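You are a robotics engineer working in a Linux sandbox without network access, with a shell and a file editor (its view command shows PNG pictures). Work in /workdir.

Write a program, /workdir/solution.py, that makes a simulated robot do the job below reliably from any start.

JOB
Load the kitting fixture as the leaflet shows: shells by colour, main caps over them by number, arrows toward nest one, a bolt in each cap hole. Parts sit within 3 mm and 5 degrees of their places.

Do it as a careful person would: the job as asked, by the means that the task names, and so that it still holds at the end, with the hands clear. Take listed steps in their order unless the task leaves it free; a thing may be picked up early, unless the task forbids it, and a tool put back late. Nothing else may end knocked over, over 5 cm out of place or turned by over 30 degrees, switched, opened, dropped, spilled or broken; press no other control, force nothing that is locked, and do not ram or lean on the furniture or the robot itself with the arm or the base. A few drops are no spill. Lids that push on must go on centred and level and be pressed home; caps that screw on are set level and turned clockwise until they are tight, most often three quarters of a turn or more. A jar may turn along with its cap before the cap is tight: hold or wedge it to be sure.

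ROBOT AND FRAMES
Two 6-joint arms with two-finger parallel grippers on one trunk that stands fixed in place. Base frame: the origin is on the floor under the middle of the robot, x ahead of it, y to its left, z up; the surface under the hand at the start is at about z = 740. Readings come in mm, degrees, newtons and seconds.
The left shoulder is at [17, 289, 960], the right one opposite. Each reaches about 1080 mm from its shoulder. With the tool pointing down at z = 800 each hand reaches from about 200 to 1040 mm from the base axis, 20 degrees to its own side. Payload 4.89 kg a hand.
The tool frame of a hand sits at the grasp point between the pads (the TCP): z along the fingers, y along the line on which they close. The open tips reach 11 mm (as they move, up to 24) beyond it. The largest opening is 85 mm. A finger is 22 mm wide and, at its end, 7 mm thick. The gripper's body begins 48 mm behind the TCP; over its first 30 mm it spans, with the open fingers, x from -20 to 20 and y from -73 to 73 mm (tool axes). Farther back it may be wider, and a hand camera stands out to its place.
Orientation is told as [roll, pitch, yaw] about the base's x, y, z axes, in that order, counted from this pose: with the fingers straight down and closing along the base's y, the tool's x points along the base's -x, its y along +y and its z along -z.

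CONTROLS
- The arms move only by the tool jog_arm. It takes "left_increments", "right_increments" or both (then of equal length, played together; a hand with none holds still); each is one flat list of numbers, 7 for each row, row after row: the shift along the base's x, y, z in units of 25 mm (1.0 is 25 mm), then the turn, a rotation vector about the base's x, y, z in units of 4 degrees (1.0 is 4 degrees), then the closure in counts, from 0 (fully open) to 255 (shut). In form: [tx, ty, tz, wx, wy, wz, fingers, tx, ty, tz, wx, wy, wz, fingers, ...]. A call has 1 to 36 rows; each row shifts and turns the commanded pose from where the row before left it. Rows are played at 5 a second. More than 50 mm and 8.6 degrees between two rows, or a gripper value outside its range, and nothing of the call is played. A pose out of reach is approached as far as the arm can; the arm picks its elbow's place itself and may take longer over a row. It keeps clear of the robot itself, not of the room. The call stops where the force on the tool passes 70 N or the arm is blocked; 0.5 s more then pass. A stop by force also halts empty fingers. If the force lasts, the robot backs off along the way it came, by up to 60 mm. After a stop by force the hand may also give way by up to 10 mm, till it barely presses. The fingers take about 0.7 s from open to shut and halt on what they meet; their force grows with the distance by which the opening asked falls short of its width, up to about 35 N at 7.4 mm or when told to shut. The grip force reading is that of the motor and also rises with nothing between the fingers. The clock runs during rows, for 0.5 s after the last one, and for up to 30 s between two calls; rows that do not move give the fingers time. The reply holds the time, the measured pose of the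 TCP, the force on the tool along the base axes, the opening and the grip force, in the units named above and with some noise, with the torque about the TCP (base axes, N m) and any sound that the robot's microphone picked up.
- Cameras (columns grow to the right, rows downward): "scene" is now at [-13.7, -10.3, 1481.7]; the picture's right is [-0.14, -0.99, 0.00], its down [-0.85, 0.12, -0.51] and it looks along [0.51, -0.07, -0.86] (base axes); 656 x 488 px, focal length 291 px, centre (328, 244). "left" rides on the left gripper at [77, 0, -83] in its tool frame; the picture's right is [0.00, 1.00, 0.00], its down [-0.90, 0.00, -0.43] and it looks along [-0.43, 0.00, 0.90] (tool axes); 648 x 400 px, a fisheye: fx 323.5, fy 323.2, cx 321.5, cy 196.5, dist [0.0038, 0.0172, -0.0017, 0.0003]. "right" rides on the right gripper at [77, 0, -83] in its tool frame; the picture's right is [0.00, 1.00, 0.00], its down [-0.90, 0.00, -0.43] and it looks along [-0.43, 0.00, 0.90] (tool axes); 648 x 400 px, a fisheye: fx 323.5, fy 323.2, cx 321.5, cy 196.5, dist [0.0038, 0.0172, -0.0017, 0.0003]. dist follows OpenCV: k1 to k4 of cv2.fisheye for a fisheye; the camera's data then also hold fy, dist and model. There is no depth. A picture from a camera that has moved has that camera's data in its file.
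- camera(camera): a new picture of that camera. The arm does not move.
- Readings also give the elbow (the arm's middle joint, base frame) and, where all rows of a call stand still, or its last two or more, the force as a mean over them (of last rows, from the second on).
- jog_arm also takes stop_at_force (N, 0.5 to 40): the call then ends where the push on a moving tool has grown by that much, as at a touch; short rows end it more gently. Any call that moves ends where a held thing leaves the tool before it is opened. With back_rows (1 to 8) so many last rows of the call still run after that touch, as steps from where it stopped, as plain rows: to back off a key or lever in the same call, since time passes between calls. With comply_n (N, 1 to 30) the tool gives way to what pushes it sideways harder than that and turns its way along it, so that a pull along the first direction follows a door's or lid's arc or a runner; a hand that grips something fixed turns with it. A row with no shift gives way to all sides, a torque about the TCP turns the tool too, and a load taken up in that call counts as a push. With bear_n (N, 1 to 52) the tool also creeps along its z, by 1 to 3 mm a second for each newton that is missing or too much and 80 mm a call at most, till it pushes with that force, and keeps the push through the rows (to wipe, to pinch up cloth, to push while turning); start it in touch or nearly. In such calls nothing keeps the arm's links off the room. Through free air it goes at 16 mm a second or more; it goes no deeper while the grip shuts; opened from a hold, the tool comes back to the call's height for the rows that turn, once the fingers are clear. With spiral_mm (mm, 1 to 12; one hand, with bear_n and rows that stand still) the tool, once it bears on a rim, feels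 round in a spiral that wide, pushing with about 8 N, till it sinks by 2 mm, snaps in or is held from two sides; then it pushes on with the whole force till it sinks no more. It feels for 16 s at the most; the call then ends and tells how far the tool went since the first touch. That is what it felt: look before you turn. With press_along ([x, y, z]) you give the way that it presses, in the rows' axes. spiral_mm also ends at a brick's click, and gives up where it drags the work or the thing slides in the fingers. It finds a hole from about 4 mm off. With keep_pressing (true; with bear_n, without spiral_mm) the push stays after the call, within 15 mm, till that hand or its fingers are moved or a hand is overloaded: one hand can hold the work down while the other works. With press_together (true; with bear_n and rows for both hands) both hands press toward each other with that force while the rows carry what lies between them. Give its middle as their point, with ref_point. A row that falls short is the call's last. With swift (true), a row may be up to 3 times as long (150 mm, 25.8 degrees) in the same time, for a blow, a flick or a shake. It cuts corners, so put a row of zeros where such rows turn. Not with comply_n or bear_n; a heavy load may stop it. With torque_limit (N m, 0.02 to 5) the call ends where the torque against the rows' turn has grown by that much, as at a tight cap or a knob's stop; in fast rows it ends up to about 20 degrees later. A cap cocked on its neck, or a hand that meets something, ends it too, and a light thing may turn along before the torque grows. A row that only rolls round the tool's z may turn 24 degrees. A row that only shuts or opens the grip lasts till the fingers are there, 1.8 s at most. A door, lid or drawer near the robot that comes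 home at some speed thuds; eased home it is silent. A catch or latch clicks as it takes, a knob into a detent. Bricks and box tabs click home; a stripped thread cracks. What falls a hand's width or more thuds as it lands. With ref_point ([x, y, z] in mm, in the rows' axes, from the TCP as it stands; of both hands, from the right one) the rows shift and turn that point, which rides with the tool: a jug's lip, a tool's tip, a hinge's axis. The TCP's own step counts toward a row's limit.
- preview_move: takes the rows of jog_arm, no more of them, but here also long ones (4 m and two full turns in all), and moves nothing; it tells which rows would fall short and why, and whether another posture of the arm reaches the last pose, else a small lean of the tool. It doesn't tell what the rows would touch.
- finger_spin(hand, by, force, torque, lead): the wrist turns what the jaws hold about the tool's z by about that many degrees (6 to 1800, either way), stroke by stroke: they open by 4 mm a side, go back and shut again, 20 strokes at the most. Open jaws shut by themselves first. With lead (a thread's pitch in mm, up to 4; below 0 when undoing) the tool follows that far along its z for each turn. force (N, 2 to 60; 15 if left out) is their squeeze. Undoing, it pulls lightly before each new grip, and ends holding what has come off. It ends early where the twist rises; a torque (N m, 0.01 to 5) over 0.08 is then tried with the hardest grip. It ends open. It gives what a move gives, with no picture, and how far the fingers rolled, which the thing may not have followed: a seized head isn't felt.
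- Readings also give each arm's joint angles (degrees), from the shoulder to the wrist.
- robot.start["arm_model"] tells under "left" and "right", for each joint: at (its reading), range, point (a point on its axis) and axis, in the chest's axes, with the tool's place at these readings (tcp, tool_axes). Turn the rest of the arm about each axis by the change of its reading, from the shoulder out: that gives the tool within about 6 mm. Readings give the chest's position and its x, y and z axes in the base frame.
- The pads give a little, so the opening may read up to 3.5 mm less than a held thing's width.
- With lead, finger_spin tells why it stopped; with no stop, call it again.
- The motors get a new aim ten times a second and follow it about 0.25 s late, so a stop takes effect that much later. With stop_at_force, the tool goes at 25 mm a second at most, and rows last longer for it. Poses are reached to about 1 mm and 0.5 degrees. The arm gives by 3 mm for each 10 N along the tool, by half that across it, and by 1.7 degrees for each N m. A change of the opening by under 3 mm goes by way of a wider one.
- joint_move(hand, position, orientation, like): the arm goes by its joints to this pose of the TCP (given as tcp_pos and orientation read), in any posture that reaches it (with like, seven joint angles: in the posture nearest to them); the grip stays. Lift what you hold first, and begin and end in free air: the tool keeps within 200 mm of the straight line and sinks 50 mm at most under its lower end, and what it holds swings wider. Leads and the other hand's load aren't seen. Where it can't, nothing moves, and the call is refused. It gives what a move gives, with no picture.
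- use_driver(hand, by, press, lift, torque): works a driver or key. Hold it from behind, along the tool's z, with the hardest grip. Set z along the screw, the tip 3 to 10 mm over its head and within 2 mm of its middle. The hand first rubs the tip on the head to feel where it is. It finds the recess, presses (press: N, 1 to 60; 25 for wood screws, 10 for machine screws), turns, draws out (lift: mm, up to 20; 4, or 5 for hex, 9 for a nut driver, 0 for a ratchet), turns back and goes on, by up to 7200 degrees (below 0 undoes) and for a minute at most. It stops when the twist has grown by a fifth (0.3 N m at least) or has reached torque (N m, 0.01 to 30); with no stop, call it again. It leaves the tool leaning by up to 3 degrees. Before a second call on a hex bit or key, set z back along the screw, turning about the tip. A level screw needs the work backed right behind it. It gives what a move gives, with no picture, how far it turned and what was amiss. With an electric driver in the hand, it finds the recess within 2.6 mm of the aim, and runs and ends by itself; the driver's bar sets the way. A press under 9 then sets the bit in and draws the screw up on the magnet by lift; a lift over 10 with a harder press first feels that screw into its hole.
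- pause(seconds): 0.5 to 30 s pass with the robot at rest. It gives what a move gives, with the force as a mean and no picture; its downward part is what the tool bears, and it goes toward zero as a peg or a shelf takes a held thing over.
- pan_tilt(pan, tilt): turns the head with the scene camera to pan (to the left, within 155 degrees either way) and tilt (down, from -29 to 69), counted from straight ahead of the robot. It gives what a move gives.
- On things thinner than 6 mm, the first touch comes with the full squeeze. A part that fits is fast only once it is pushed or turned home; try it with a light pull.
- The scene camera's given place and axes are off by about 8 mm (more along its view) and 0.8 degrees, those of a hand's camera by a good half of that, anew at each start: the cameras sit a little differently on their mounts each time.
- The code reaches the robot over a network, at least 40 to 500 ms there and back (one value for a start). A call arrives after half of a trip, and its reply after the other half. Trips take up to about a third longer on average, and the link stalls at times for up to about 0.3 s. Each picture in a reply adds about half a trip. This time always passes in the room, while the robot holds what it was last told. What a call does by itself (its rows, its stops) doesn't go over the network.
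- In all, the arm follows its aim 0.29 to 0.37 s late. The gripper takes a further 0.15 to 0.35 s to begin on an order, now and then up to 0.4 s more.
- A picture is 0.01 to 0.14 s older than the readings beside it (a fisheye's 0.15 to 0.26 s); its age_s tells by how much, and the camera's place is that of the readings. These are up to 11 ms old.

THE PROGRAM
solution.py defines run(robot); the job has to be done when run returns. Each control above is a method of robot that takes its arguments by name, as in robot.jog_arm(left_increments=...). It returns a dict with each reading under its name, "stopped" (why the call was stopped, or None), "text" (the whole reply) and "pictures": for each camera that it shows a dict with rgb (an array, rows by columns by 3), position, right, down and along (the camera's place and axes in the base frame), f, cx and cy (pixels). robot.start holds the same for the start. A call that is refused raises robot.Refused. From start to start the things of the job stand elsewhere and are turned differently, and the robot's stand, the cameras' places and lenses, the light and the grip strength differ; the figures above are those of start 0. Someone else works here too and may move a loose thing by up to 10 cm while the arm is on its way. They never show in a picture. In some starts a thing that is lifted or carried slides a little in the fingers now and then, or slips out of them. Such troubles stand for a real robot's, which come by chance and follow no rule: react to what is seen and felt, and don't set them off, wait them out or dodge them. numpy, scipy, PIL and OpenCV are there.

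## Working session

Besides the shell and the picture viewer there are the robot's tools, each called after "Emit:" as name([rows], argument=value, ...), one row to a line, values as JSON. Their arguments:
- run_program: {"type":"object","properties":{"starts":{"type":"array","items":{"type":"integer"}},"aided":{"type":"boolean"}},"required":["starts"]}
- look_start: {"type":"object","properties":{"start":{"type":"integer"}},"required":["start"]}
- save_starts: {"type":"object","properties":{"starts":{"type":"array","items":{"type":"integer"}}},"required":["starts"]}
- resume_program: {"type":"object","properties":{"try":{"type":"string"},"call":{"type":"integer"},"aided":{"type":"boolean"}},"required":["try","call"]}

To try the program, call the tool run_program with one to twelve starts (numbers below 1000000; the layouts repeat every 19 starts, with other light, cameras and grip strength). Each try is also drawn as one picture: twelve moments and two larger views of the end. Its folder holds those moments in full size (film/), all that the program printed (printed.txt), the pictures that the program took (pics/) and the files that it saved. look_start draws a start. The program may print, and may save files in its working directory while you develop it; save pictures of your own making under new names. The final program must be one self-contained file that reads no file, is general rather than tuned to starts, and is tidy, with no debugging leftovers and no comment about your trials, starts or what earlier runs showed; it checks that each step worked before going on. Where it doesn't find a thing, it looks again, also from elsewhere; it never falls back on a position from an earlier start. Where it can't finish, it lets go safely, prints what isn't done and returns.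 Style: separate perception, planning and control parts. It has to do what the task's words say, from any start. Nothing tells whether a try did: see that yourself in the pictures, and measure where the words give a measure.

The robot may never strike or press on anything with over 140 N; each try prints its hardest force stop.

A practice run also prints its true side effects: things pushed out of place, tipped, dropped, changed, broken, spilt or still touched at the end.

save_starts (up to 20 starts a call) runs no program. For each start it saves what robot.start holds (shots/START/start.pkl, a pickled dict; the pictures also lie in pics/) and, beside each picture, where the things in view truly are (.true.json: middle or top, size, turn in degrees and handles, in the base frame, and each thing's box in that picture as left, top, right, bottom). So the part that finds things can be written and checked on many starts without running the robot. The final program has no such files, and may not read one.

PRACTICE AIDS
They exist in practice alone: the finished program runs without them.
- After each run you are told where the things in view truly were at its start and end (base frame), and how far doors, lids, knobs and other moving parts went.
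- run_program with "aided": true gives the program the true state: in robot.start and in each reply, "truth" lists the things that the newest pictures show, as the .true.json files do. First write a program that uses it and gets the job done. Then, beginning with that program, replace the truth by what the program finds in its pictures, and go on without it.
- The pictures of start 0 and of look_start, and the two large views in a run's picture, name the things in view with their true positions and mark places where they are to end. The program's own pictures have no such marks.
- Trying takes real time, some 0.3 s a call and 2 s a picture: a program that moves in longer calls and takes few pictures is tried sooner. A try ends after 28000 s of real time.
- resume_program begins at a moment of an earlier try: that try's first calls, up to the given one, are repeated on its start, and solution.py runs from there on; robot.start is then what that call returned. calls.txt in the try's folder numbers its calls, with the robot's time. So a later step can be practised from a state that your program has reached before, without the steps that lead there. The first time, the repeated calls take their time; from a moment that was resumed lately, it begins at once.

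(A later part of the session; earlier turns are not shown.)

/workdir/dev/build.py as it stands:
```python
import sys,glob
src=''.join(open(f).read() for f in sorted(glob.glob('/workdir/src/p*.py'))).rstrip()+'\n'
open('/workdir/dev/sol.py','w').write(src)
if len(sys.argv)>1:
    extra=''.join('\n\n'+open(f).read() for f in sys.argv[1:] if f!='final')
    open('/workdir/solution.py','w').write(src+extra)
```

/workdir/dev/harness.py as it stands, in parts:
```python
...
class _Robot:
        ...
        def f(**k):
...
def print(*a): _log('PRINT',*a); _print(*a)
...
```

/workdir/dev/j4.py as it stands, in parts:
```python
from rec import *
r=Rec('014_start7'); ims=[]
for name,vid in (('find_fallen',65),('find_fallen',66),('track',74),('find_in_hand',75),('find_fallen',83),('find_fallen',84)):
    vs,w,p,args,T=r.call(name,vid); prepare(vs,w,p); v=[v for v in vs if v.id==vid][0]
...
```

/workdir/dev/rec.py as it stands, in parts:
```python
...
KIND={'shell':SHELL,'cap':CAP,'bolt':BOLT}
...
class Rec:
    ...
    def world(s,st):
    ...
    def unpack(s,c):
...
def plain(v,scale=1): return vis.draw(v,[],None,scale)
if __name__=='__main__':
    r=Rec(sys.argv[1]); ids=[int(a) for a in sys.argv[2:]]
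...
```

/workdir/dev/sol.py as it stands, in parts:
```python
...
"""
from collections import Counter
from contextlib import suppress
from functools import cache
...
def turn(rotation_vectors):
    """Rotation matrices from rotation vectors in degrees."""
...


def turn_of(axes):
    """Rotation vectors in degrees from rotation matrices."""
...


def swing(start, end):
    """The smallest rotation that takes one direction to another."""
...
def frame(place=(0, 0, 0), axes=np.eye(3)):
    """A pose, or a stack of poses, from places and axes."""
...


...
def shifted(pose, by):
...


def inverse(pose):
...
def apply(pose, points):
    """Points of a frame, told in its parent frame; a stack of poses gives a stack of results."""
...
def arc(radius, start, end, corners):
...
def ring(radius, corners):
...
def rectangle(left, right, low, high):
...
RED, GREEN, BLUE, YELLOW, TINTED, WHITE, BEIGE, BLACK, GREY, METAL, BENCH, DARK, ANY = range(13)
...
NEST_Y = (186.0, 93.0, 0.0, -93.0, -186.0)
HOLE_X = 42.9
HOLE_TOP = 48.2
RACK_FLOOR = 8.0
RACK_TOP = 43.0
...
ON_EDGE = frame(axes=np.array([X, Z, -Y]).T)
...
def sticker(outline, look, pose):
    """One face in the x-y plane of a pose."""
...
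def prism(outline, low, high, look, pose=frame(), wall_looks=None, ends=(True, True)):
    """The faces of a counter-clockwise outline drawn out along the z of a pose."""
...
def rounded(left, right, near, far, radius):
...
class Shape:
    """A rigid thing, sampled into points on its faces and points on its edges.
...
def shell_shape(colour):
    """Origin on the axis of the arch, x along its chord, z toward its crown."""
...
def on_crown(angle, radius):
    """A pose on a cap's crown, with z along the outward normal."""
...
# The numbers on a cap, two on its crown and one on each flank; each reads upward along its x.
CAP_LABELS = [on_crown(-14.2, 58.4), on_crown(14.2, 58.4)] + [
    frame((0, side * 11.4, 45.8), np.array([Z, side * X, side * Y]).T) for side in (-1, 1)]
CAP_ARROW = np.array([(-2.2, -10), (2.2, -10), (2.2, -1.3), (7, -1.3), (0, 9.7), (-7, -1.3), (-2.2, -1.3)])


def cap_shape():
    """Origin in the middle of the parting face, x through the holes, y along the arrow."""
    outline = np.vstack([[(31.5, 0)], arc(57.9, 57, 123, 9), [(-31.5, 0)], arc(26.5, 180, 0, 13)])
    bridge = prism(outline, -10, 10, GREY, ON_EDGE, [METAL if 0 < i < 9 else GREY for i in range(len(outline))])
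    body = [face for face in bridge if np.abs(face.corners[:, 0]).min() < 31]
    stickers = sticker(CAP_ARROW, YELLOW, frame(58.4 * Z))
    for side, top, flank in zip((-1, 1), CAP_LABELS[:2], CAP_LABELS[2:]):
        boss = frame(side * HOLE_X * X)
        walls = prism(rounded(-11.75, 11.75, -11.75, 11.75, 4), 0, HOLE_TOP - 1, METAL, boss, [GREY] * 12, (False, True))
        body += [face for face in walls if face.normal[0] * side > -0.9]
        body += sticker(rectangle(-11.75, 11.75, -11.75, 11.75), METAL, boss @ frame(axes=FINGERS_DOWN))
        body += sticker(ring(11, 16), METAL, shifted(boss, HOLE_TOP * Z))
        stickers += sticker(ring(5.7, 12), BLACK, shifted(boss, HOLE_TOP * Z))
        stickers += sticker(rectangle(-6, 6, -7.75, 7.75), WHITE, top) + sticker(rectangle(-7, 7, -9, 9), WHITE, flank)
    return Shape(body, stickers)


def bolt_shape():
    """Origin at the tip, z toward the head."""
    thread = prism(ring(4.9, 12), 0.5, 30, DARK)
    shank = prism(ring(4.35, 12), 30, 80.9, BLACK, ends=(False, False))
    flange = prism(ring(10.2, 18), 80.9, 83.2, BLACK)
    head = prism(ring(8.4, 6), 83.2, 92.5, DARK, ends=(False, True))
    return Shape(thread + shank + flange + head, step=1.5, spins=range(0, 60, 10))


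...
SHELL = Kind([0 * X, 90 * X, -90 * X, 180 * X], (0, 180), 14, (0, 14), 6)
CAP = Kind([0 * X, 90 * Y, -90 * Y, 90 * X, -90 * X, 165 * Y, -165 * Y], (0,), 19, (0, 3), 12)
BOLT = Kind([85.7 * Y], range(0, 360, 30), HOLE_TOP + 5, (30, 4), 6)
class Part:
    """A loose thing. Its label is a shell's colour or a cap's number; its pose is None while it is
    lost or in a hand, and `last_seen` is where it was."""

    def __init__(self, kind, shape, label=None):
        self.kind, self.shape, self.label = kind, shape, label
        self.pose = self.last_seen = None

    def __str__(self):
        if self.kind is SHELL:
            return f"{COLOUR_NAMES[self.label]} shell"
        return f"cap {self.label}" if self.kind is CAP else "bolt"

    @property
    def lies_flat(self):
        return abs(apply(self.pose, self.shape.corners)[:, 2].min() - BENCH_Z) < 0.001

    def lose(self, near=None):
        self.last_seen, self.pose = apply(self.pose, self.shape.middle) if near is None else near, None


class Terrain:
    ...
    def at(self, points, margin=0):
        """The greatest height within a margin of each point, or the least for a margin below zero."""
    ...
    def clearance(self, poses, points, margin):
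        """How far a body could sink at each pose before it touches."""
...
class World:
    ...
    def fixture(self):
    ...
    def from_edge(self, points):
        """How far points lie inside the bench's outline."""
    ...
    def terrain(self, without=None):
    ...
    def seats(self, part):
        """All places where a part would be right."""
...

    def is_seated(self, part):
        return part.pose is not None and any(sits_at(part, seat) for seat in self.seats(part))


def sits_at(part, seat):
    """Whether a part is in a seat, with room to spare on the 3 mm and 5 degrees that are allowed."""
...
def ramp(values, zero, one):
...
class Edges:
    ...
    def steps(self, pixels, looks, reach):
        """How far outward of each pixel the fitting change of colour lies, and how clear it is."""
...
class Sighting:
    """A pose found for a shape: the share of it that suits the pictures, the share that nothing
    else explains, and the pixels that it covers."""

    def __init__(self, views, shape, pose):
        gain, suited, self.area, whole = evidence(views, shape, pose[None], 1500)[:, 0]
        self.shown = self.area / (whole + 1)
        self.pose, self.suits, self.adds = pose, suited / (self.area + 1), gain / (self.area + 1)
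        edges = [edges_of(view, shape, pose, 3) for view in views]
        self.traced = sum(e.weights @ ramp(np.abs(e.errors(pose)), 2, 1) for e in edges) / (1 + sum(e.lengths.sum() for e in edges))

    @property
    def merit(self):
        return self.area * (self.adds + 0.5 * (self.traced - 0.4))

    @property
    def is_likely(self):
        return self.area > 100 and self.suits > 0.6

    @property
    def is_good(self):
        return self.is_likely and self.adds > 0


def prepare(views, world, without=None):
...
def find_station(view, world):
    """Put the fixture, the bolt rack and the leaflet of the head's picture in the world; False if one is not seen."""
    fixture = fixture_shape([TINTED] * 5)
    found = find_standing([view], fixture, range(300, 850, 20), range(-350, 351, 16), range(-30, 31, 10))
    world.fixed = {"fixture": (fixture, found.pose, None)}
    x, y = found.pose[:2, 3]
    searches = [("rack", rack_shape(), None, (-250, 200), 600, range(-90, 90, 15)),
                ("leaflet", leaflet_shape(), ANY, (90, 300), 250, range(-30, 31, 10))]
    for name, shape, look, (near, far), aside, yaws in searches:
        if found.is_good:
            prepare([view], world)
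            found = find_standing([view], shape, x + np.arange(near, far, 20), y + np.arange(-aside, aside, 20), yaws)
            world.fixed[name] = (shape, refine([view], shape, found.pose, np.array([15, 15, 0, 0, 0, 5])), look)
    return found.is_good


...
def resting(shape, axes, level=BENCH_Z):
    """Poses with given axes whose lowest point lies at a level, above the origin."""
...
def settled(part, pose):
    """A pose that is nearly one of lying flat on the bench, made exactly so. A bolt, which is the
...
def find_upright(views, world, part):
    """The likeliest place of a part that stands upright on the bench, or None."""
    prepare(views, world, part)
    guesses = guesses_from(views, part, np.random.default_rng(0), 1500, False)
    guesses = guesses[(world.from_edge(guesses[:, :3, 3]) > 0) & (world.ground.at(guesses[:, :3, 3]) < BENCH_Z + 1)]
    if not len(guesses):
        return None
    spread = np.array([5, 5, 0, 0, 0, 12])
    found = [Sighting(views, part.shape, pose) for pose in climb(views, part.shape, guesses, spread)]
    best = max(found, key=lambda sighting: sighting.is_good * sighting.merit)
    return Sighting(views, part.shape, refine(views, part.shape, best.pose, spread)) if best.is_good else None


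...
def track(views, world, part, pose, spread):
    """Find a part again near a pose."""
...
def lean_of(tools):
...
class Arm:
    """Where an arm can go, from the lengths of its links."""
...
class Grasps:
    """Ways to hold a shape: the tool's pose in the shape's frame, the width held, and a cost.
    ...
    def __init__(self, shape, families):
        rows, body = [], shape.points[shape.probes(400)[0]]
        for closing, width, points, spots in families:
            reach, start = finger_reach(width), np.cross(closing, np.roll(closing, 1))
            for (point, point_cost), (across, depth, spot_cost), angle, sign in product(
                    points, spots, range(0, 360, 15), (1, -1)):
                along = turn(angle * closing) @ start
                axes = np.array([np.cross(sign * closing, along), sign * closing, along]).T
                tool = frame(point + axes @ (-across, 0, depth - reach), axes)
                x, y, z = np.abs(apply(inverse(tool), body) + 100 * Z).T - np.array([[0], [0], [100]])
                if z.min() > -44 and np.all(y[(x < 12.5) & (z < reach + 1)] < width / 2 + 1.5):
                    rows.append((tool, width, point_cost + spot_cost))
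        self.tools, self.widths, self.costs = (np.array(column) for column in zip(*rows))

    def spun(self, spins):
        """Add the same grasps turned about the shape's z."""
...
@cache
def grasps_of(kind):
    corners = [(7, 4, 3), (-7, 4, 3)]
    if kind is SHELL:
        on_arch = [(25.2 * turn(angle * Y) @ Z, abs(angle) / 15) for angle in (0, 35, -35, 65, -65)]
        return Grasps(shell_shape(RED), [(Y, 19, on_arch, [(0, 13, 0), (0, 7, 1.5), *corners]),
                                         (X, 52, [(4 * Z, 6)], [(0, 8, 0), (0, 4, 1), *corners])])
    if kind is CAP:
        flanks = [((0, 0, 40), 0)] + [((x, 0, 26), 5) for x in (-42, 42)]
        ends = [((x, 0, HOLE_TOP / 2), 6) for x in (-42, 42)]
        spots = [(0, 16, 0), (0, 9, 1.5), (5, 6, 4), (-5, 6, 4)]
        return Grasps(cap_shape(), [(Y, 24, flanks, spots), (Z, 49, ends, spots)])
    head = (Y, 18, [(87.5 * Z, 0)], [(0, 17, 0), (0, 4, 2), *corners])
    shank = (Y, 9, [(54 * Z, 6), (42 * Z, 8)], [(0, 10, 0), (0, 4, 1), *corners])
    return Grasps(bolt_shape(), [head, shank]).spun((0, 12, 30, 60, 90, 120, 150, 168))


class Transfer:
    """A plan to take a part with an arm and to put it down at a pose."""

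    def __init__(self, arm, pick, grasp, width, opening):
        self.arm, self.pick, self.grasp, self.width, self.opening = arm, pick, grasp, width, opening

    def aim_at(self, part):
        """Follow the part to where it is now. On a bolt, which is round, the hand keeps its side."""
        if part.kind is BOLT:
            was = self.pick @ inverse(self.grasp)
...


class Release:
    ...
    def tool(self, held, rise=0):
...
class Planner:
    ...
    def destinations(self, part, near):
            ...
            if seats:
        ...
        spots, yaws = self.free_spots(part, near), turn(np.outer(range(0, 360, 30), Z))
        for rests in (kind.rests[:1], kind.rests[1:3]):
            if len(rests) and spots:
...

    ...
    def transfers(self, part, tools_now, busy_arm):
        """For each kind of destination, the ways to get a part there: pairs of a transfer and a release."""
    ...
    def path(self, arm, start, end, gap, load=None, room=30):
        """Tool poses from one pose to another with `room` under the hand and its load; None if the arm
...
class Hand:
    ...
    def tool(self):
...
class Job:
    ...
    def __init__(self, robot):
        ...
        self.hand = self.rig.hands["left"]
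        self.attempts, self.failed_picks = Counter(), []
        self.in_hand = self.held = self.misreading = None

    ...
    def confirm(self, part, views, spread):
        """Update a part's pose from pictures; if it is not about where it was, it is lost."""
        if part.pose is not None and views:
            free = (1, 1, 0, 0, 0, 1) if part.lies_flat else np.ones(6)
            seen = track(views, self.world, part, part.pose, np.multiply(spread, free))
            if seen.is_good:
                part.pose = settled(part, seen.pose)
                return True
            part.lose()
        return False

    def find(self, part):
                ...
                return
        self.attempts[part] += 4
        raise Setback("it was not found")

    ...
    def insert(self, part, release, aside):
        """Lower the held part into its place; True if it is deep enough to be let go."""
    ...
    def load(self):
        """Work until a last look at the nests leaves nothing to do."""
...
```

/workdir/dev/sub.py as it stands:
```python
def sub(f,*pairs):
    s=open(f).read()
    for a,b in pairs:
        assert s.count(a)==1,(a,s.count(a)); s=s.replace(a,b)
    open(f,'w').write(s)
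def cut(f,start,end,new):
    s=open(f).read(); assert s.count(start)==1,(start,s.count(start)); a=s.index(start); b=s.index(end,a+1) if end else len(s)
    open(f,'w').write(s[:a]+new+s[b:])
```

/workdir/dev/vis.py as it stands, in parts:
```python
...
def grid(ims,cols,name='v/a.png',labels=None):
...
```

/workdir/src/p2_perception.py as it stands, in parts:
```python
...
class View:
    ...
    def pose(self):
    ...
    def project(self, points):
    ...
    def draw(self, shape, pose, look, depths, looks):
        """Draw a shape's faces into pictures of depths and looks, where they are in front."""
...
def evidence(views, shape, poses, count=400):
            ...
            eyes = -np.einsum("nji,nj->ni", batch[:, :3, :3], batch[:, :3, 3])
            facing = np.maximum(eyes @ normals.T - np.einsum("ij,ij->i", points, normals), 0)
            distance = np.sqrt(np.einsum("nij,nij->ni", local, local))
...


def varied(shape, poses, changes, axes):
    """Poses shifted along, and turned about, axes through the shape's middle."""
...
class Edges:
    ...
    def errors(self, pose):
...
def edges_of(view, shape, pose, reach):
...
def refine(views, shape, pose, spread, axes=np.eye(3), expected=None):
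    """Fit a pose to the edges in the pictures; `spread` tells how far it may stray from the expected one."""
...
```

View /workdir/v/a.png

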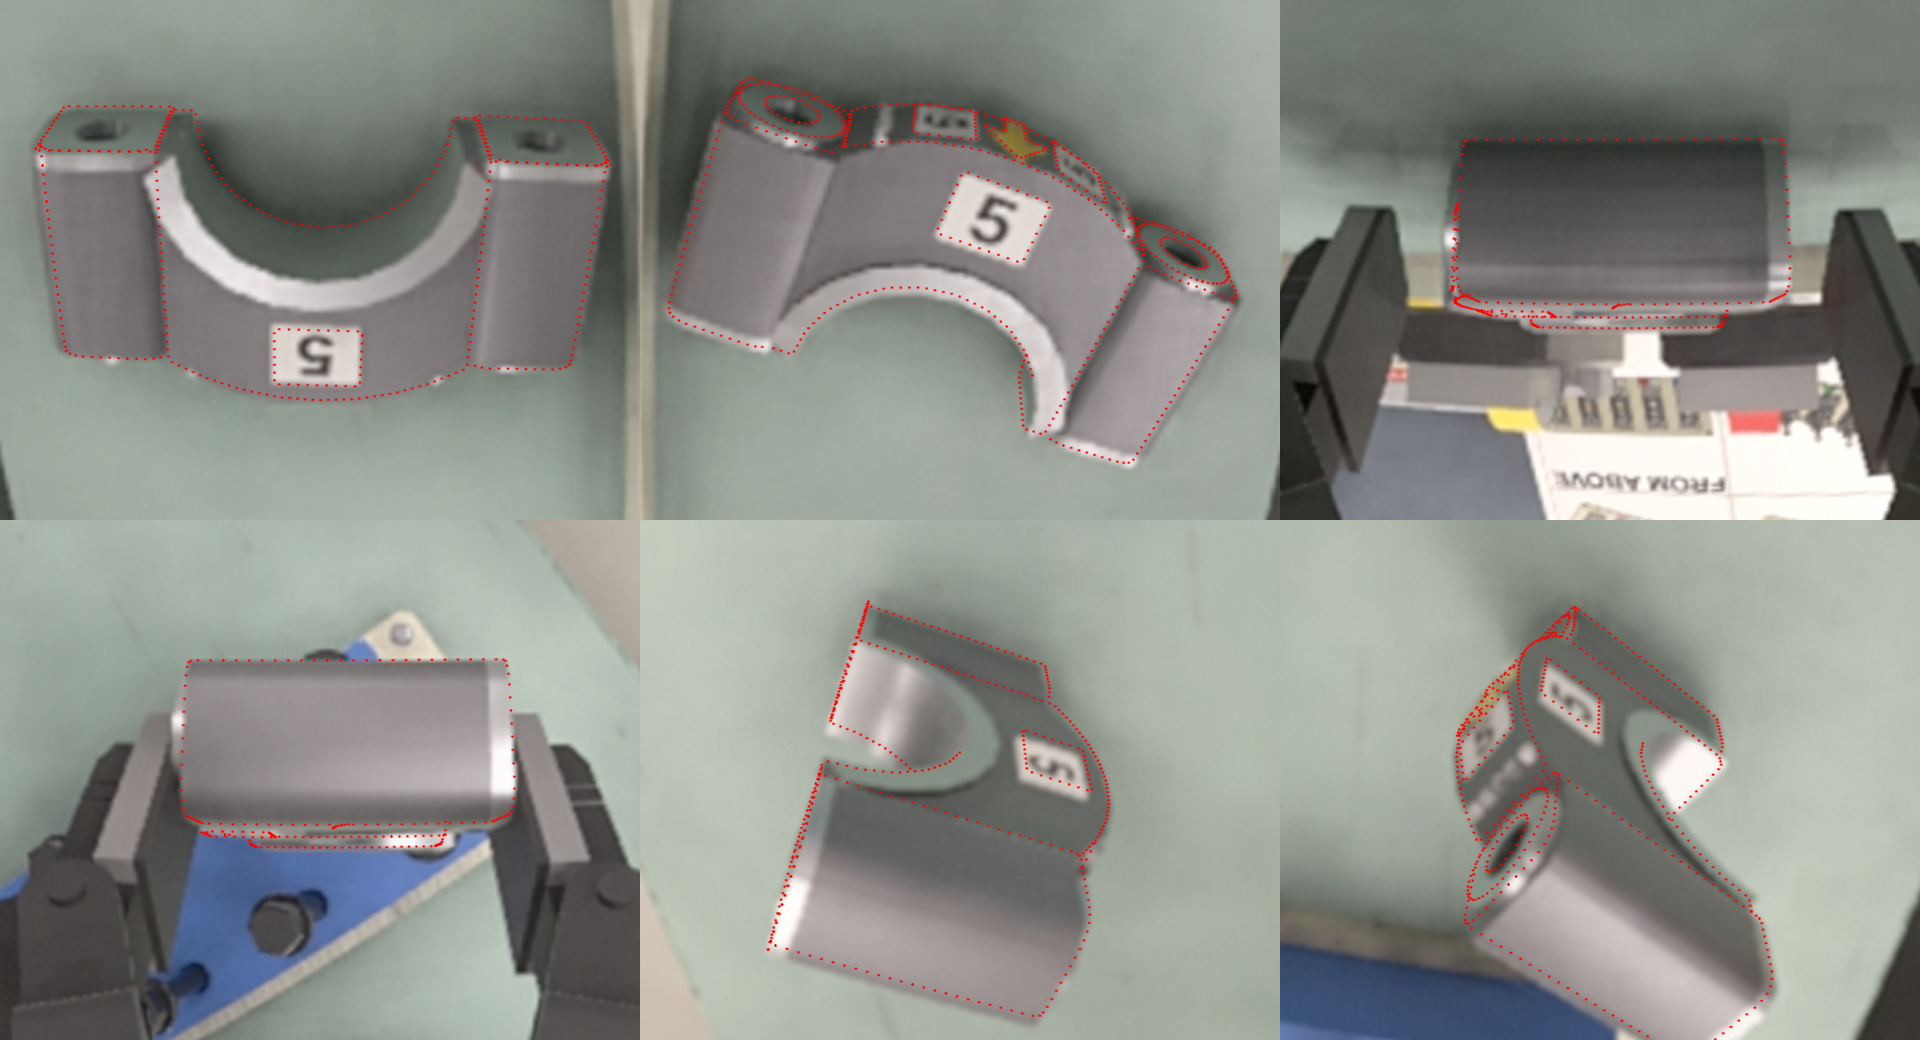

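```bash
cd /workdir; cat > dev/j5.py <<'E'
from rec import *
def cap(P):
    g=type('g',(),P)
    labels=[on_crown(-g.la,g.lr),on_crown(g.la,g.lr)]+[frame((0,s*g.fy,g.fz),np.array([Z,s*X,s*Y]).T) for s in(-1,1)]
    a=np.degrees(np.arccos(31.5/g.cr))
    outline=np.vstack([arc(g.cr,a,180-a,9),arc(31.6,179,1,13)])
    bridge=prism(outline,-g.wt,g.wt,GREY,ON_EDGE,[METAL if i<8 else GREY for i in range(len(outline))])
    body=bridge[:8]+bridge[-2:]
    rim=prism(np.vstack([arc(g.rr,0,180,13),arc(g.rb,180,0,13)]),-g.rt,g.rt,METAL,ON_EDGE)
    body+=rim[2:10]+rim[12:]
    stickers=sticker(CAP_ARROW,YELLOW,frame(g.az*Z))
    for side,top,flank in zip((-1,1),labels[:2],labels[2:]):
        boss=frame(side*g.hx*X)
        walls=prism(rounded(-g.bw,g.bw,-g.bt,g.bt,g.br),0,g.bh,METAL,boss,[GREY]*12,(True,True))
        body+=[f for f in walls if f.normal[0]*side>-0.9]
        body+=sticker(ring(g.sr,16),METAL,shifted(boss,g.ht*Z))
        stickers+=sticker(ring(g.hr,12),BLACK,shifted(boss,g.ht*Z))
        stickers+=sticker(rectangle(-g.lx,g.lx,-g.ly,g.ly),WHITE,top)+sticker(rectangle(-g.fx,g.fx,-g.fw,g.fw),WHITE,flank)
    return Shape(body,stickers)
P=dict(la=14.2,lr=58.4,fy=11.4,fz=45.8,cr=57.9,wt=10.03,rr=32.5,rb=26.5,rt=11.95,az=58.4,hx=42.9,bw=11.95,bt=11.95,br=3.9,bh=47.2,sr=11,ht=48.2,hr=5.7,lx=6.1,ly=7.75,fx=7.3,fw=9.3)
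if __name__=='__main__':
  data=[]
  rng=np.random.default_rng(0)
  for n in ('014_start7','014_start1','014_start2','014_start4','014_start6','014_start8'):
    r=Rec(n)
    for c in r.calls:
        if c[1] not in('track','find_fallen') or c[3]['parts'][c[4]][0]!='cap' or c[6] is None: continue
        T=c[6]; up=T[2,2]>.9
        if up and len(c[2])==1 and rng.random()<.72: continue
        if not up and c[2][0] in(86,89,93,96,92,99): continue
        vs,w,p,a,T=r.unpack(c)
        if vs[-1].held: continue
        prepare(vs,w,p); ax=np.argmax(np.abs(T[2,:3])); u=T[:3,ax]*np.sign(T[2,ax]); m=apply(T,p.shape.middle)
        T=frame(T[:3,3],swing(u,Z)@T[:3,:3]); T=shifted(T,m-apply(T,p.shape.middle))
        T[2,3]=(795,752,774 if T[2,3]>760 else 740)[ax]
        for v in vs: v.suits=v.explained=None
        data.append((vs,T,n,ax))
  print(len(data),sum(len(d[0]) for d in data))
  names=list(P); poses=[d[1] for d in data]; P0=dict(P)
  for it in range(5):
    sh=cap(P); D=[]
    for k in names:
        for h in(.01,-.01):
            e=cap({**P,k:P[k]+h}).edge_points
            if e.shape==sh.edge_points.shape: break
        D.append((e-sh.edge_points)/h)
    tree=cKDTree(np.c_[sh.edge_points])
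    poses=[refine(d[0],sh,T,np.array([2,2,.01,.01,.01,2])) for d,T in zip(data,poses)]
    H=np.zeros((len(P),)*2); g=np.zeros(len(P)); ss=ww=0
    for d,T in zip(data,poses):
        A=[];b=[];W=[]
        for v in d[0]:
            e=edges_of(v,sh,T,3); q=e.points
            if not len(q): continue
            i=tree.query(q)[1]; err=e.errors(T); base=v.project(apply(T,q))
            J=[np.einsum('ij,ij->i',v.project(apply(T,q+.01*x[i]))-base,e.outward)/.01 for x in D]
            J+=[np.einsum('ij,ij->i',v.project(apply(varied(sh,T,.01*np.eye(6)[k],np.eye(3)),q))-base,e.outward)/.01 for k in(0,1,5)]
            A.append(np.array(J).T);b.append(err);W.append(e.weights/(1+(err/1.5)**2)**2)
        A=np.vstack(A);b=np.concatenate(b);W=np.concatenate(W); n=len(P)
        h=(A.T*W)@A; gg=(A.T*W)@b; M=h[:n,n:]@np.linalg.inv(h[n:,n:]+np.eye(3))
        H+=h[:n,:n]-M@h[n:,:n]; g+=gg[:n]-M@gg[n:]; ss+=W@b**2; ww+=W.sum()
    dx=-np.linalg.solve(H+np.eye(len(P))*60,g)
    for k,x in zip(names,dx): P[k]=round(float(P[k]+1.2*x),2)
    print(P,'rms',np.sqrt(ss/ww).round(3),ww.round())
  print(dict(zip(names,np.diag(H).round())))
  for nm,sh in(('old',cap_shape()),('new',cap(P))):
    E={}
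    for d,T in zip(data,poses):
        if len(d[0])>1:
            F=refine(d[0],sh,T,np.array([2,2,2,4,4,4])); E.setdefault((d[3],T[2,3]>760),[]).append(np.r_[apply(F,sh.middle)-apply(T,sh.middle),turn_of(F[:3,:3]@T[:3,:3].T)])
    for k,e in E.items(): print(nm,k,len(e),np.mean(e,0),np.std(e,0))
  pickle.dump(P,open('/tmp/capP.pkl','wb'))
  sh=cap(P); ims=[]
  for d,T in [(d,T) for d,T in zip(data,poses) if len(d[0])>1][1::3][:8]:
    v=d[0][1]; dist=np.linalg.norm(apply(T,sh.middle)-v.pose[:3,3])
    ims.append(vis.draw(v,[(sh,T,(0,0,255))],(480,440),dist/323*3.8))
  vis.grid(ims,4)
E
time python dev/j5.py
```

```text
105 199
{'la': 13.83, 'lr': 59.14, 'fy': 10.75, 'fz': 45.83, 'cr': 58.25, 'wt': 10.06, 'rr': 33.05, 'rb': 26.85, 'rt': 12.04, 'az': 58.86, 'hx': 43.02, 'bw': 11.99, 'bt': 11.9, 'br': 3.33, 'bh': 47.23, 'sr': 11.22, 'ht': 48.6, 'hr': 5.62, 'lx': 5.93, 'ly': 7.36, 'fx': 7.5, 'fw': 9.15} rms 0.659 32227.0
{'la': 13.74, 'lr': 59.38, 'fy': 10.51, 'fz': 45.75, 'cr': 58.49, 'wt': 10.07, 'rr': 33.36, 'rb': 27.01, 'rt': 12.07, 'az': 59.08, 'hx': 43.03, 'bw': 12.29, 'bt': 11.9, 'br': 3.48, 'bh': 47.05, 'sr': 11.23, 'ht': 48.75, 'hr': 5.62, 'lx': 5.92, 'ly': 7.35, 'fx': 7.56, 'fw': 9.15} rms 0.537 36782.0
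{'la': 13.72, 'lr': 59.43, 'fy': 10.46, 'fz': 45.72, 'cr': 58.63, 'wt': 10.07, 'rr': 33.51, 'rb': 27.06, 'rt': 12.08, 'az': 59.14, 'hx': 43.03, 'bw': 12.57, 'bt': 11.93, 'br': 3.83, 'bh': 46.87, 'sr': 11.23, 'ht': 48.8, 'hr': 5.62, 'lx': 5.92, 'ly': 7.35, 'fx': 7.56, 'fw': 9.16} rms 0.51 37808.0
{'la': 13.72, 'lr': 59.45, 'fy': 10.44, 'fz': 45.71, 'cr': 58.71, 'wt': 10.07, 'rr': 33.57, 'rb': 27.07, 'rt': 12.08, 'az': 59.16, 'hx': 43.04, 'bw': 12.72, 'bt': 11.95, 'br': 4.08, 'bh': 46.77, 'sr': 11.23, 'ht': 48.81, 'hr': 5.62, 'lx': 5.92, 'ly': 7.35, 'fx': 7.56, 'fw': 9.16} rms 0.496 38274.0
{'la': 13.72, 'lr': 59.45, 'fy': 10.44, 'fz': 45.7, 'cr': 58.77, 'wt': 10.07, 'rr': 33.59, 'rb': 27.07, 'rt': 12.08, 'az': 59.16, 'hx': 43.03, 'bw': 12.8, 'bt': 11.96, 'br': 4.22, 'bh': 46.73, 'sr': 11.23, 'ht': 48.81, 'hr': 5.62, 'lx': 5.92, 'ly': 7.35, 'fx': 7.56, 'fw': 9.16} rms 0.489 38402.0
{'la': np.float64(12080.0), 'lr': np.float64(4661.0), 'fy': np.float64(3633.0), 'fz': np.float64(988.0), 'cr': np.float64(3309.0), 'wt': np.float64(17039.0), 'rr': np.float64(342.0), 'rb': np.float64(992.0), 'rt': np.float64(5013.0), 'az': np.float64(2369.0), 'hx': np.float64(19180.0), 'bw': np.float64(7442.0), 'bt': np.float64(13014.0), 'br': np.float64(1187.0), 'bh': np.float64(2315.0), 'sr': np.float64(17888.0), 'ht': np.float64(4255.0), 'hr': np.float64(10438.0), 'lx': np.float64(11399.0), 'ly': np.float64(9823.0), 'fx': np.float64(1056.0), 'fw': np.float64(1424.0)}
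old (np.int64(1), np.False_) 4 [ 0.06 -0.29  0.65  0.19 -0.55 -0.14] [0.08 0.08 0.12 0.45 0.08 0.05]
old (np.int64(0), np.True_) 2 [ 0.21 -0.09  2.38 -0.13 -0.21  0.52] [0.16 0.07 0.08 0.1  0.   0.  ]
old (np.int64(2), np.True_) 38 [-0.03 -0.16  0.84 -0.42  0.06 -0.01] [0.11 0.57 0.22 1.35 0.19 0.08]
old (np.int64(2), np.False_) 3 [ 0.02 -0.06  0.56 -0.2   0.15  0.07] [0.05 0.04 0.24 0.12 0.19 0.06]
new (np.int64(1), np.False_) 4 [-0.07 -0.05  0.58 -0.24 -0.03 -0.05] [0.03 0.02 0.22 0.12 0.13 0.05]
new (np.int64(0), np.True_) 2 [-0.09  0.01  1.4  -0.15 -0.14  0.16] [0.01 0.04 0.03 0.02 0.04 0.02]
new (np.int64(2), np.True_) 38 [ 0.   -0.02  0.08 -0.   -0.04 -0.01] [0.06 0.08 0.2  0.18 0.11 0.04]
new (np.int64(2), np.False_) 3 [ 0.12 -0.04 -0.2  -0.15 -0.18 -0.  ] [0.12 0.06 0.26 0.13 0.1  0.  ]
real	1m33.235s
user	1m49.971s
sys	0m3.067s
```

```bash
cd /workdir; cp -r src src_014; python - <<'E'
import sys; sys.path.insert(0,'dev')
from sub import *
f='src/p1_models.py'
sub(f,("HOLE_X = 42.9\nHOLE_TOP = 48.2\n","HOLE_X = 43.0\nHOLE_TOP = 48.8\nCROWN_TOP = 59.2\n"))
cut(f,"CAP_LABELS = [","CAP_ARROW =",'''CAP_LABELS = [on_crown(side * 13.7, CROWN_TOP + 0.2) for side in (-1, 1)] + [
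    frame((0, side * 10.45, 45.7), np.array([Z, side * X, side * Y]).T) for side in (-1, 1)]
''')
cut(f,"def cap_shape():","def bolt_shape():",'''def cap_shape():
    """Origin in the middle of the parting face, x through the holes, y along the arrow."""
    outline = np.vstack([arc(58.8, 57.6, 122.4, 9), arc(31.6, 179, 1, 13)])
    bridge = prism(outline, -10.05, 10.05, GREY, ON_EDGE, [METAL] * 8 + [GREY] * 14)
    rim = prism(np.vstack([arc(33.6, 0, 180, 13), arc(27.05, 180, 0, 13)]), -12, 12, METAL, ON_EDGE)
    body = bridge[:8] + bridge[-2:] + rim[2:10] + rim[12:]
    stickers = sticker(CAP_ARROW, YELLOW, frame(CROWN_TOP * Z))
    for side, top, flank in zip((-1, 1), CAP_LABELS[:2], CAP_LABELS[2:]):
        boss = frame(side * HOLE_X * X)
        walls = prism(rounded(-12.9, 12.9, -12, 12, 4.3), 0, 46.7, METAL, boss, [GREY] * 12)
        body += [face for face in walls if face.normal[0] * side > -0.9]
        body += sticker(ring(11.2, 16), METAL, shifted(boss, HOLE_TOP * Z))
        stickers += sticker(ring(5.6, 12), BLACK, shifted(boss, HOLE_TOP * Z))
        stickers += sticker(rectangle(-5.9, 5.9, -7.35, 7.35), WHITE, top)
        stickers += sticker(rectangle(-7.55, 7.55, -9.15, 9.15), WHITE, flank)
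    return Shape(body, stickers)


''')
sub(f,('''    """A loose thing. Its label is a shell's colour or a cap's number; its pose is None while it is
    lost or in a hand, and `last_seen` is where it was."""
''','''    """A loose thing. Its label is a shell's colour or a cap's number; its pose is None while it is
    lost or in a hand, and `last_seen` is where it was."""
'''),
("""        self.pose = self.last_seen = None
""","""        self.pose = self.last_seen = None
        self.attempts = self.vain_searches = 0
"""),
('''    def is_seated(self, part):
        return part.pose is not None and any(sits_at(part, seat) for seat in self.seats(part))
''','''    def seat_taken_by(self, part):
        return None if part.pose is None else next((seat for seat in self.seats(part) if sits_at(part, seat)), None)

    def is_seated(self, part):
        return self.seat_taken_by(part) is not None
'''))
f='src/p3_recognition.py'
sub(f,("frame(58.4 * Z)","frame(CROWN_TOP * Z)"),
('''    """A pose found for a shape: the share of it that suits the pictures, the share that nothing
    else explains, and the pixels that it covers."""
''','''    """A pose found for a shape. It covers `area` pixels; the other measures are shares: of the shape
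    that is `shown`, of its pixels that suit its looks, of those that nothing else explains, and of
    its edges that the pictures bear out."""
'''),
('''        self.traced = sum(e.weights @ ramp(np.abs(e.errors(pose)), 2, 1) for e in edges) / (1 + sum(e.lengths.sum() for e in edges))
''','''        met = sum(e.weights @ ramp(np.abs(e.errors(pose)), 2, 1) for e in edges)
        self.traced = met / (1 + sum(e.lengths.sum() for e in edges))
'''),
('''    @property
    def is_good(self):
        return self.is_likely and self.adds > 0
''','''    @property
    def stands_out(self):
        return self.is_likely and self.adds > 0

    @property
    def is_good(self):
        return self.is_likely and self.adds > -0.15 and self.traced + 0.25 * self.adds > 0.44
'''),
("        if found.is_good:\n            prepare","        if found.stands_out:\n            prepare"),
("    return found.is_good\n","    return found.stands_out\n"),
('''    best = max(found, key=lambda sighting: sighting.is_good * sighting.merit)
    return Sighting(views, part.shape, refine(views, part.shape, best.pose, spread)) if best.is_good else None
''','''    best = max(found, key=lambda sighting: sighting.stands_out * sighting.merit)
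    best = Sighting(views, part.shape, refine(views, part.shape, best.pose, spread))
    return best if best.is_good else None
'''))
f='src/p4_planning.py'
cut(f,"@cache\ndef grasps_of","class Transfer:",'''@cache
def grasps_of(kind):
    corners = [(7, 4, 3), (-7, 4, 3)]
    if kind is SHELL:
        on_arch = [(25.2 * turn(angle * Y) @ Z, abs(angle) / 15) for angle in (0, 35, -35, 65, -65)]
        sides = (Y, 19, on_arch, [(0, 13, 0), (0, 7, 1.5), *corners])
        feet = (X, 52, [(4 * Z, 6)], [(0, 8, 0), (0, 4, 1), *corners, (0, -4.5, 8)])
        return Grasps(shell_shape(RED), [sides, feet])
    if kind is CAP:
        spots = [(0, 16, 0), (0, 9, 1.5), (5, 6, 4), (-5, 6, 4), (0, -3.5, 8)]
        flanks = (Y, 24, [(40 * Z, 0), ((-42, 0, 26), 5), ((42, 0, 26), 5)], spots)
        bosses = (Z, 49, [((x, 0, HOLE_TOP / 2), 6) for x in (-42, 42)], spots)
        return Grasps(cap_shape(), [flanks, bosses, (Z, 35, [(41.5 * Z, 4)], spots)])
    head = (Y, 18, [(87.5 * Z, 0)], [(0, 17, 0), (0, 4, 2), *corners])
    shank = (Y, 9, [(54 * Z, 6), (42 * Z, 8)], [(0, 10, 0), (0, 4, 1), *corners])
    rim = (Z, 12, [(86.7 * Z, 16)], [(0, -5.5, 0), (5, -5.5, 1), (-5, -5.5, 1)])
    return Grasps(bolt_shape(), [head, shank, rim]).spun((0, 12, 30, 60, 90, 120, 150, 168))


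''')
sub(f,("for rests in (kind.rests[:1], kind.rests[1:3]):","for rests in (kind.rests[:1], kind.rests[1:3], kind.rests[3:5]):"))
f='src/p6_job.py'
s=open(f).read()
import re
s=s.replace("self.attempts[part]","part.attempts").replace("self.attempts, self.failed_picks = Counter(), []","self.failed_picks = []")
open(f,'w').write(s)
sub(f,('''        """Update a part's pose from pictures; if it is not about where it was, it is lost."""
        if part.pose is not None and views:
            free = (1, 1, 0, 0, 0, 1) if part.lies_flat else np.ones(6)
            seen = track(views, self.world, part, part.pose, np.multiply(spread, free))
''','''        """Update a part's pose from pictures; if it is not about where it was, it is lost.

        A seated part is measured from its seat, so that small errors cannot pile up.
        """
        if part.pose is not None and views:
            free = (1, 1, 0, 0, 0, 1) if part.lies_flat else np.ones(6)
            seat = self.world.seat_taken_by(part)
            seen = track(views, self.world, part, part.pose if seat is None else seat, np.multiply(spread, free))
'''))
sub('src/p0_head.py',("from collections import Counter\n",""))
E
python dev/build.py; cat dev/i4.py; python -c "
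import sys; sys.path.insert(0,'dev')
from sol import *
for k in (SHELL,CAP,BOLT):
    g=grasps_of(k); print(np.unique(g.widths,return_counts=True))
"
```

```text
from rec import *
import importlib.util
st=pickle.load(open('shots/0/start.pkl','rb'))
old={}; exec(''.join(open(f'src_013/{f}').read() for f in ('p0_head.py','p1_models.py','p4_planning.py')),old)
rng=np.random.default_rng(0); T=frame(rng.uniform((300,-400,760),(700,400,900),(50,3)),turn(rng.normal(size=(50,3))*(20,20,60))@FINGERS_DOWN)
for s in ('left','right'): print(np.abs(np.array(Arm(s,st).posture(T))-old['Arm'](s,st).posture(T)).max())
r=Rec('013_start3'); v=r.view(125); w=r.world(v.state)
p=[p for p in w.parts if p.kind is BOLT and p.pose is not None and p.pose[0,3]>790][0]
print(Arm('left',st).wrist_room(frame((759,195.9,767.4),v.tool[:3,:3]),w.terrain(p)))
for n,i in (('013_start3',125),('013_start5',None)):
    r=Rec(n); w=r.world(r.end if i is None else r.views[i][6]); p=[p for p in w.parts if p.kind is BOLT and p.pose is not None and p.pose[2,2]<.5][0]
    print(p.pose[:3,3],p.pose[:3,2])
    arms=[Arm(s,st) for s in ('left','right')]; pl=Planner(w,arms)
    for opts in pl.transfers(p,{a.side:a.parked for a in arms},arms[0]):
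        o=list(islice(opts,400)); print(len(o),[(a.arm.side,a.pick[:3,3].round(),lean_of(a.pick).round(),heading(-a.pick[:3,0]).round(),a.width,a.opening) for a,b in o[:1]])
(array([19, 52]), array([960, 240]))
(array([24, 35, 49]), array([480,  54, 236]))
(array([ 9, 18]), array([2528, 1136]))
```

```bash
cd /workdir; python - <<'E'
import sys; sys.path.insert(0,'dev')
from sub import *
f='src/p4_planning.py'
sub(f,('''                x, y, z = np.abs(apply(inverse(tool), body) + 100 * Z).T - np.array([[0], [0], [100]])
                if z.min() > -44 and np.all(y[(x < 12.5) & (z < reach + 1)] < width / 2 + 1.5):
''','''                x, y, z = apply(inverse(tool), body).T
                in_the_way = (np.abs(x) < 12.5) & (np.abs(np.abs(y) - width / 2 - 19) < 17.5) & (z < reach + 1)
                if z.min() > -44 and not in_the_way.any():
'''))
E
python dev/build.py; python -c "
import sys; sys.path.insert(0,'dev')
from sol import *
for k in (SHELL,CAP,BOLT):
    g=grasps_of(k); print(np.unique(g.widths,return_counts=True))
"
cat > dev/j6.py <<'E'
# offline: random resting poses near things; does a chain of transfers reach the seat?
from rec import *
import time
st=pickle.load(open('shots/0/start.pkl','rb'))
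def world_at(run,vid,F=None):
    r=Rec(run); return r.world(r.views[vid][6])
def chain(w,p,verbose=False):
    arms=[Arm(s,st) for s in ('left','right')]; pl=Planner(w,arms); steps=[]
    for k in range(6):
        got=None
        for gi,opts in enumerate(pl.transfers(p,{a.side:a.parked for a in arms},arms[0])):
            for plan,rel in islice(opts,40):
                if pl.path(plan.arm,plan.pick,shifted(rel.tool(inverse(plan.grasp)),70*Z),(int(plan.width),)): got=plan,rel; break
            if got: break
        if not got: steps.append('NONE'); return steps
        plan,rel=got; p.attempts+=1
        p.pose=settled(p,rel.seat); u=p.pose[2,:3]; m=apply(inverse(w.fixture),apply(p.pose,p.shape.middle))
        steps.append('%s w%d l%d>%d %s(%d,%d)'%(plan.arm.side[0],plan.width,lean_of(plan.pick),lean_of(rel.tool(inverse(plan.grasp))),'xyz'[np.abs(u).argmax()],m[0],m[1]))
        if w.is_seated(p): return steps
    return steps+['LOOP']
if __name__=='__main__':
  rng=np.random.default_rng(int(sys.argv[3]) if len(sys.argv)>3 else 0); kind=KIND[sys.argv[1]]
  runs=['014_start%d'%i for i in (1,2,4,6,7,8)]+['013_start0','013_start3','013_start5']
  for run in runs:
    r=Rec(run)
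    for k in range(int(sys.argv[2])):
        ids=[i for i,v in r.views.items() if v[8] and KIND[v[6]['parts'][v[8][0]][0]] is kind and sum(q[2] is None for q in v[6]['parts'])==1]
        v=r.views[rng.choice(ids)]; w=r.world(v[6]); p=w.parts[v[8][0]]; ter=w.terrain(p)
        while True:
            rest=kind.rests[rng.integers(len(kind.rests))] if kind is not CAP else kind.rests[rng.choice([3,4,3,4,3,4,1,5])]
            m=apply(w.fixture,(rng.uniform(-260,200),rng.uniform(-420,420),0)); yaw=rng.choice([rng.uniform(0,360),90*rng.integers(4)])
            T=resting(p.shape,turn(yaw*Z)@rest); T=shifted(T,(m-apply(T,p.shape.middle))*(1,1,0)); c=apply(T,p.shape.solid)
            if w.from_edge(c).min()<5 or (ter.at(c,0)>741).any(): continue
            if rng.random()<.7:   # slide it up to the nearest thing
                d=turn(90*rng.integers(4)*Z)@X
                for n in range(80):
                    if ter.clearance(shifted(T,d*(n+1)),p.shape.solid,0)<-.5: break
                else: continue
                T=shifted(T,d*n)
                if w.from_edge(apply(T,p.shape.solid)).min()<5: continue
            break
        p.pose=T; t=time.time(); m=apply(inverse(w.fixture),apply(T,p.shape.middle))
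        print(run[-6:],w.fixture[:2,3].round(),'at',m.round(),'up',T[2,:3].round(),'yaw',round(yaw),'|',' | '.join(chain(w,p)),'%.0fs'%(time.time()-t),flush=True)
E
(python dev/j6.py cap 4 > /tmp/a.txt & python dev/j6.py bolt 4 > /tmp/b.txt; wait); cat /tmp/a.txt /tmp/b.txt
```

```text
(array([19, 52]), array([960, 240]))
(array([24, 35, 49]), array([480,  54, 236]))
(array([ 9, 12, 18]), array([2528, 1152, 1136]))
start1 [535.   1.] at [-156.  103.   33.] up [-0.  0. -1.] yaw 90 | l w24 l44>30 x(-174,280) | r w24 l45>45 z(0,185) 2s
start1 [535.   1.] at [ 169. -323.   12.] up [ 0. -1.  0.] yaw 180 | r w35 l0>0 y(-184,-209) | l w49 l45>45 x(-184,-179) | l w24 l45>44 z(0,-92) 2s
start1 [535.   1.] at [137. 404.  56.] up [-1.  0.  0.] yaw 345 | l w24 l45>45 z(0,185) 1s
start1 [535.   1.] at [ 165. -196.   56.] up [-1.  0.  0.] yaw 194 | l w24 l44>45 z(0,-186) 1s
start2 [485. -50.] at [112.  51.  56.] up [-1.  0.  0.] yaw 104 | l w24 l45>45 z(0,93) 1s
start2 [485. -50.] at [145. 262.  12.] up [0. 1. 0.] yaw 0 | l w35 l0>0 y(156,300) | l w35 l0>0 y(156,330) | l w35 l0>0 y(146,340) | l w35 l0>0 y(146,340) | l w35 l0>0 y(146,340) | l w35 l0>0 y(146,340) | LOOP 5s
start2 [485. -50.] at [-219.  405.   12.] up [0. 1. 0.] yaw 206 | l w35 l45>45 x(-173,350) | r w24 l45>45 z(-143,340) | l w24 l0>0 z(0,186) 2s
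start2 [485. -50.] at [-87. 347.  56.] up [-1.  0.  0.] yaw 270 | l w24 l45>45 z(0,93) 1s
start4 [585. -50.] at [-179.  147.   12.] up [ 0. -1.  0.] yaw 90 | l w49 l45>44 x(-183,151) | l w24 l45>45 z(0,-186) 2s
start4 [585. -50.] at [ 121. -292.   12.] up [ 0. -1.  0.] yaw 270 | r w35 l15>15 y(-184,-208) | l w49 l45>45 x(-183,-178) | r w24 l45>45 z(0,-93) 2s
start4 [585. -50.] at [ 69. 337.  12.] up [0. 1. 0.] yaw 123 | l w35 l0>0 y(66,321) | l w35 l0>0 y(176,201) | l w35 l0>0 y(176,201) | l w35 l0>0 y(176,201) | l w35 l0>0 y(176,201) | l w35 l0>0 y(176,201) | LOOP 4s
start4 [585. -50.] at [ 58. 347.  56.] up [-1.  0.  0.] yaw 296 | l w24 l45>45 z(0,-93) 1s
start6 [ 535. -100.] at [ 98. 264.  56.] up [-1.  0.  0.] yaw 227 | l w24 l45>45 z(0,186) 1s
start6 [ 535. -100.] at [-182.   65.   12.] up [0. 1. 0.] yaw 193 | l w35 l45>45 x(-183,40) | l w24 l45>45 z(0,-92) 2s
start6 [ 535. -100.] at [-155.  164.   12.] up [0. 1. 0.] yaw 250 | l w35 l44>45 x(-183,250) | r w24 l45>45 z(0,93) 2s
start6 [ 535. -100.] at [ 122. -352.   12.] up [ 0. -1.  0.] yaw 90 | r w49 l45>44 x(-183,-209) | l w24 l45>45 z(0,-186) 1s
start7 [535.  50.] at [-176.  358.   12.] up [ 0. -1.  0.] yaw 323 | l w49 l0>0 y(-54,330) | l w35 l0>0 y(-54,330) | l w35 l0>0 y(-54,330) | l w35 l0>0 y(-54,330) | l w35 l0>0 y(-54,330) | l w35 l0>0 y(-54,330) | LOOP 3s
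start7 [535.  50.] at [131. 232.  12.] up [ 0. -1.  0.] yaw 299 | l w35 l0>0 y(-54,330) | l w35 l0>0 y(-54,330) | l w35 l0>0 y(-54,330) | l w35 l0>0 y(-54,330) | l w35 l0>0 y(-54,330) | l w35 l0>0 y(-54,330) | LOOP 3s
start7 [535.  50.] at [-114.    7.   56.] up [-1.  0.  0.] yaw 90 | l w24 l45>45 z(0,-186) 1s
start7 [535.  50.] at [-205.  -61.   12.] up [ 0. -1.  0.] yaw 225 | l w49 l45>44 x(-174,-39) | l w24 l45>45 z(0,-186) 2s
start8 [535.  -0.] at [167.  85.  56.] up [-1.  0.  0.] yaw 284 | r w24 l45>45 z(0,0) 1s
start8 [535.  -0.] at [-159.  236.   12.] up [ 0. -1.  0.] yaw 270 | l w49 l45>45 x(-14,341) | l w24 l45>44 z(0,93) 1s
start8 [535.  -0.] at [-148. -236.   12.] up [ 0. -1.  0.] yaw 90 | l w35 l0>0 y(-184,-208) | l w49 l45>45 x(-184,-178) | l w24 l45>44 z(0,-93) 2s
start8 [535.  -0.] at [-19. 383.  56.] up [-1.  0.  0.] yaw 258 | l w24 l45>45 z(0,186) 1s
start0 [ 485. -100.] at [-189.  413.   33.] up [-0.  0. -1.] yaw 331 | l w24 l44>30 x(-164,421) | l w24 l45>45 z(0,186) 2s
start0 [ 485. -100.] at [160. 269.  12.] up [0. 1. 0.] yaw 0 | r w35 l45>45 x(125,321) | l w24 l45>45 z(0,-92) 2s
start0 [ 485. -100.] at [135. 102.  33.] up [-0.  0. -1.] yaw 270 | l w24 l29>45 x(115,321) | l w24 l45>45 z(0,-186) 2s
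start0 [ 485. -100.] at [ 134. -377.   12.] up [0. 1. 0.] yaw 228 | r w49 l0>0 y(115,321) | r w35 l45>45 x(115,351) | l w24 l45>45 z(0,-186) 2s
start3 [584. 100.] at [146.  42.  33.] up [-0.  0. -1.] yaw 254 | l w24 l44>30 x(-173,281) | l w24 l45>45 z(0,-93) 2s
start3 [584. 100.] at [-254.   87.   33.] up [-0.  0. -1.] yaw 270 | l w24 l44>30 x(-173,281) | l w24 l45>45 z(0,-93) 2s
start3 [584. 100.] at [-199.  280.   12.] up [0. 1. 0.] yaw 90 | l w35 l45>45 x(-173,281) | l w24 l45>45 z(0,0) 1s
start3 [584. 100.] at [-189. -240.   33.] up [-0.  0. -1.] yaw 270 | NONE 1s
start5 [585. -49.] at [-232.   38.   12.] up [0. 1. 0.] yaw 80 | l w35 l45>45 x(-163,450) | l w24 l45>45 z(0,-93) 2s
start5 [585. -49.] at [ 181. -254.   12.] up [0. 1. 0.] yaw 32 | r w35 l0>0 y(176,-279) | r w35 l0>0 y(176,-279) | r w35 l0>0 y(176,-279) | r w35 l0>0 y(176,-279) | r w35 l0>0 y(176,-279) | r w35 l0>0 y(176,-279) | LOOP 2s
start5 [585. -49.] at [-130. -135.   56.] up [-1.  0.  0.] yaw 180 | l w24 l45>45 z(0,-93) 1s
start5 [585. -49.] at [ 61. 260.  56.] up [-1.  0.  0.] yaw 0 | l w24 l45>45 z(0,186) 1s
start1 [535.   1.] at [170. 213.   8.] up [-1.  0.  0.] yaw 1 | l w12 l42>12 x(25,340) | l w18 l40>45 z(-42,-93) 5s
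start1 [535.   1.] at [-156.  103.    8.] up [-1.  0.  0.] yaw 30 | l w18 l4>4 x(-174,280) | l w18 l40>45 z(-42,0) 6s
start1 [535.   1.] at [ 169. -323.    8.] up [-1.  0.  0.] yaw 180 | r w18 l4>4 x(165,-229) | l w18 l40>45 z(-42,-93) 7s
start1 [535.   1.] at [149. 271.   8.] up [-1.  0.  0.] yaw 173 | l w18 l40>45 z(-43,-185) 3s
start2 [485. -50.] at [-127.  -73.    8.] up [-1.  0.  0.] yaw 270 | l w18 l42>45 z(42,0) 3s
start2 [485. -50.] at [189. 232.   8.] up [-1.  0.  0.] yaw 90 | l w18 l40>45 z(-43,92) 3s
start2 [485. -50.] at [ 47. 385.   8.] up [-1.  0.  0.] yaw 270 | l w9 l40>45 z(42,0) 3s
start2 [485. -50.] at [-148.  143.    8.] up [-1.  0.  0.] yaw 0 | l w9 l4>4 x(-173,280) | l w18 l40>45 z(-43,-186) 7s
start4 [585. -50.] at [ 17. 388.   8.] up [-1.  0.  0.] yaw 26 | l w18 l40>45 z(-42,-93) 2s
start4 [585. -50.] at [-78. 314.   8.] up [-1.  0.  0.] yaw 0 | l w18 l40>45 z(43,-93) 3s
start4 [585. -50.] at [ 161. -313.    8.] up [-1.  0.  0.] yaw 26 | r w18 l4>4 x(-184,-208) | l w9 l40>45 z(-43,-186) 6s
start4 [585. -50.] at [ 82. 296.   8.] up [-1.  0.  0.] yaw 90 | l w18 l40>45 z(-43,93) 2s
start6 [ 535. -100.] at [137. 117.   8.] up [-1.  0.  0.] yaw 106 | l w18 l4>4 x(186,230) | l w18 l4>4 x(236,230) | l w18 l42>45 z(42,185) 9s
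start6 [ 535. -100.] at [-179.  147.    8.] up [-1.  0.  0.] yaw 131 | r w18 l40>45 z(-43,-93) 2s
start6 [ 535. -100.] at [102.  48.   8.] up [-1.  0.  0.] yaw 270 | l w12 l5>5 x(186,230) | l w18 l40>45 z(42,-93) 4s
start6 [ 535. -100.] at [-75. 270.   8.] up [-1.  0.  0.] yaw 211 | l w9 l4>4 x(-33,340) | l w18 l40>45 z(42,92) 5sTraceback (most recent call last):
  File "/workdir/dev/j6.py", line 28, in <module>
    v=r.views[rng.choice(ids)]; w=r.world(v[6]); p=w.parts[v[8][0]]; ter=w.terrain(p)
              ~~~~~~~~~~^^^^^
  File "numpy/random/_generator.pyx", line 869, in numpy.random._generator.Generator.choice
ValueError: a cannot be empty unless no samples are taken
```

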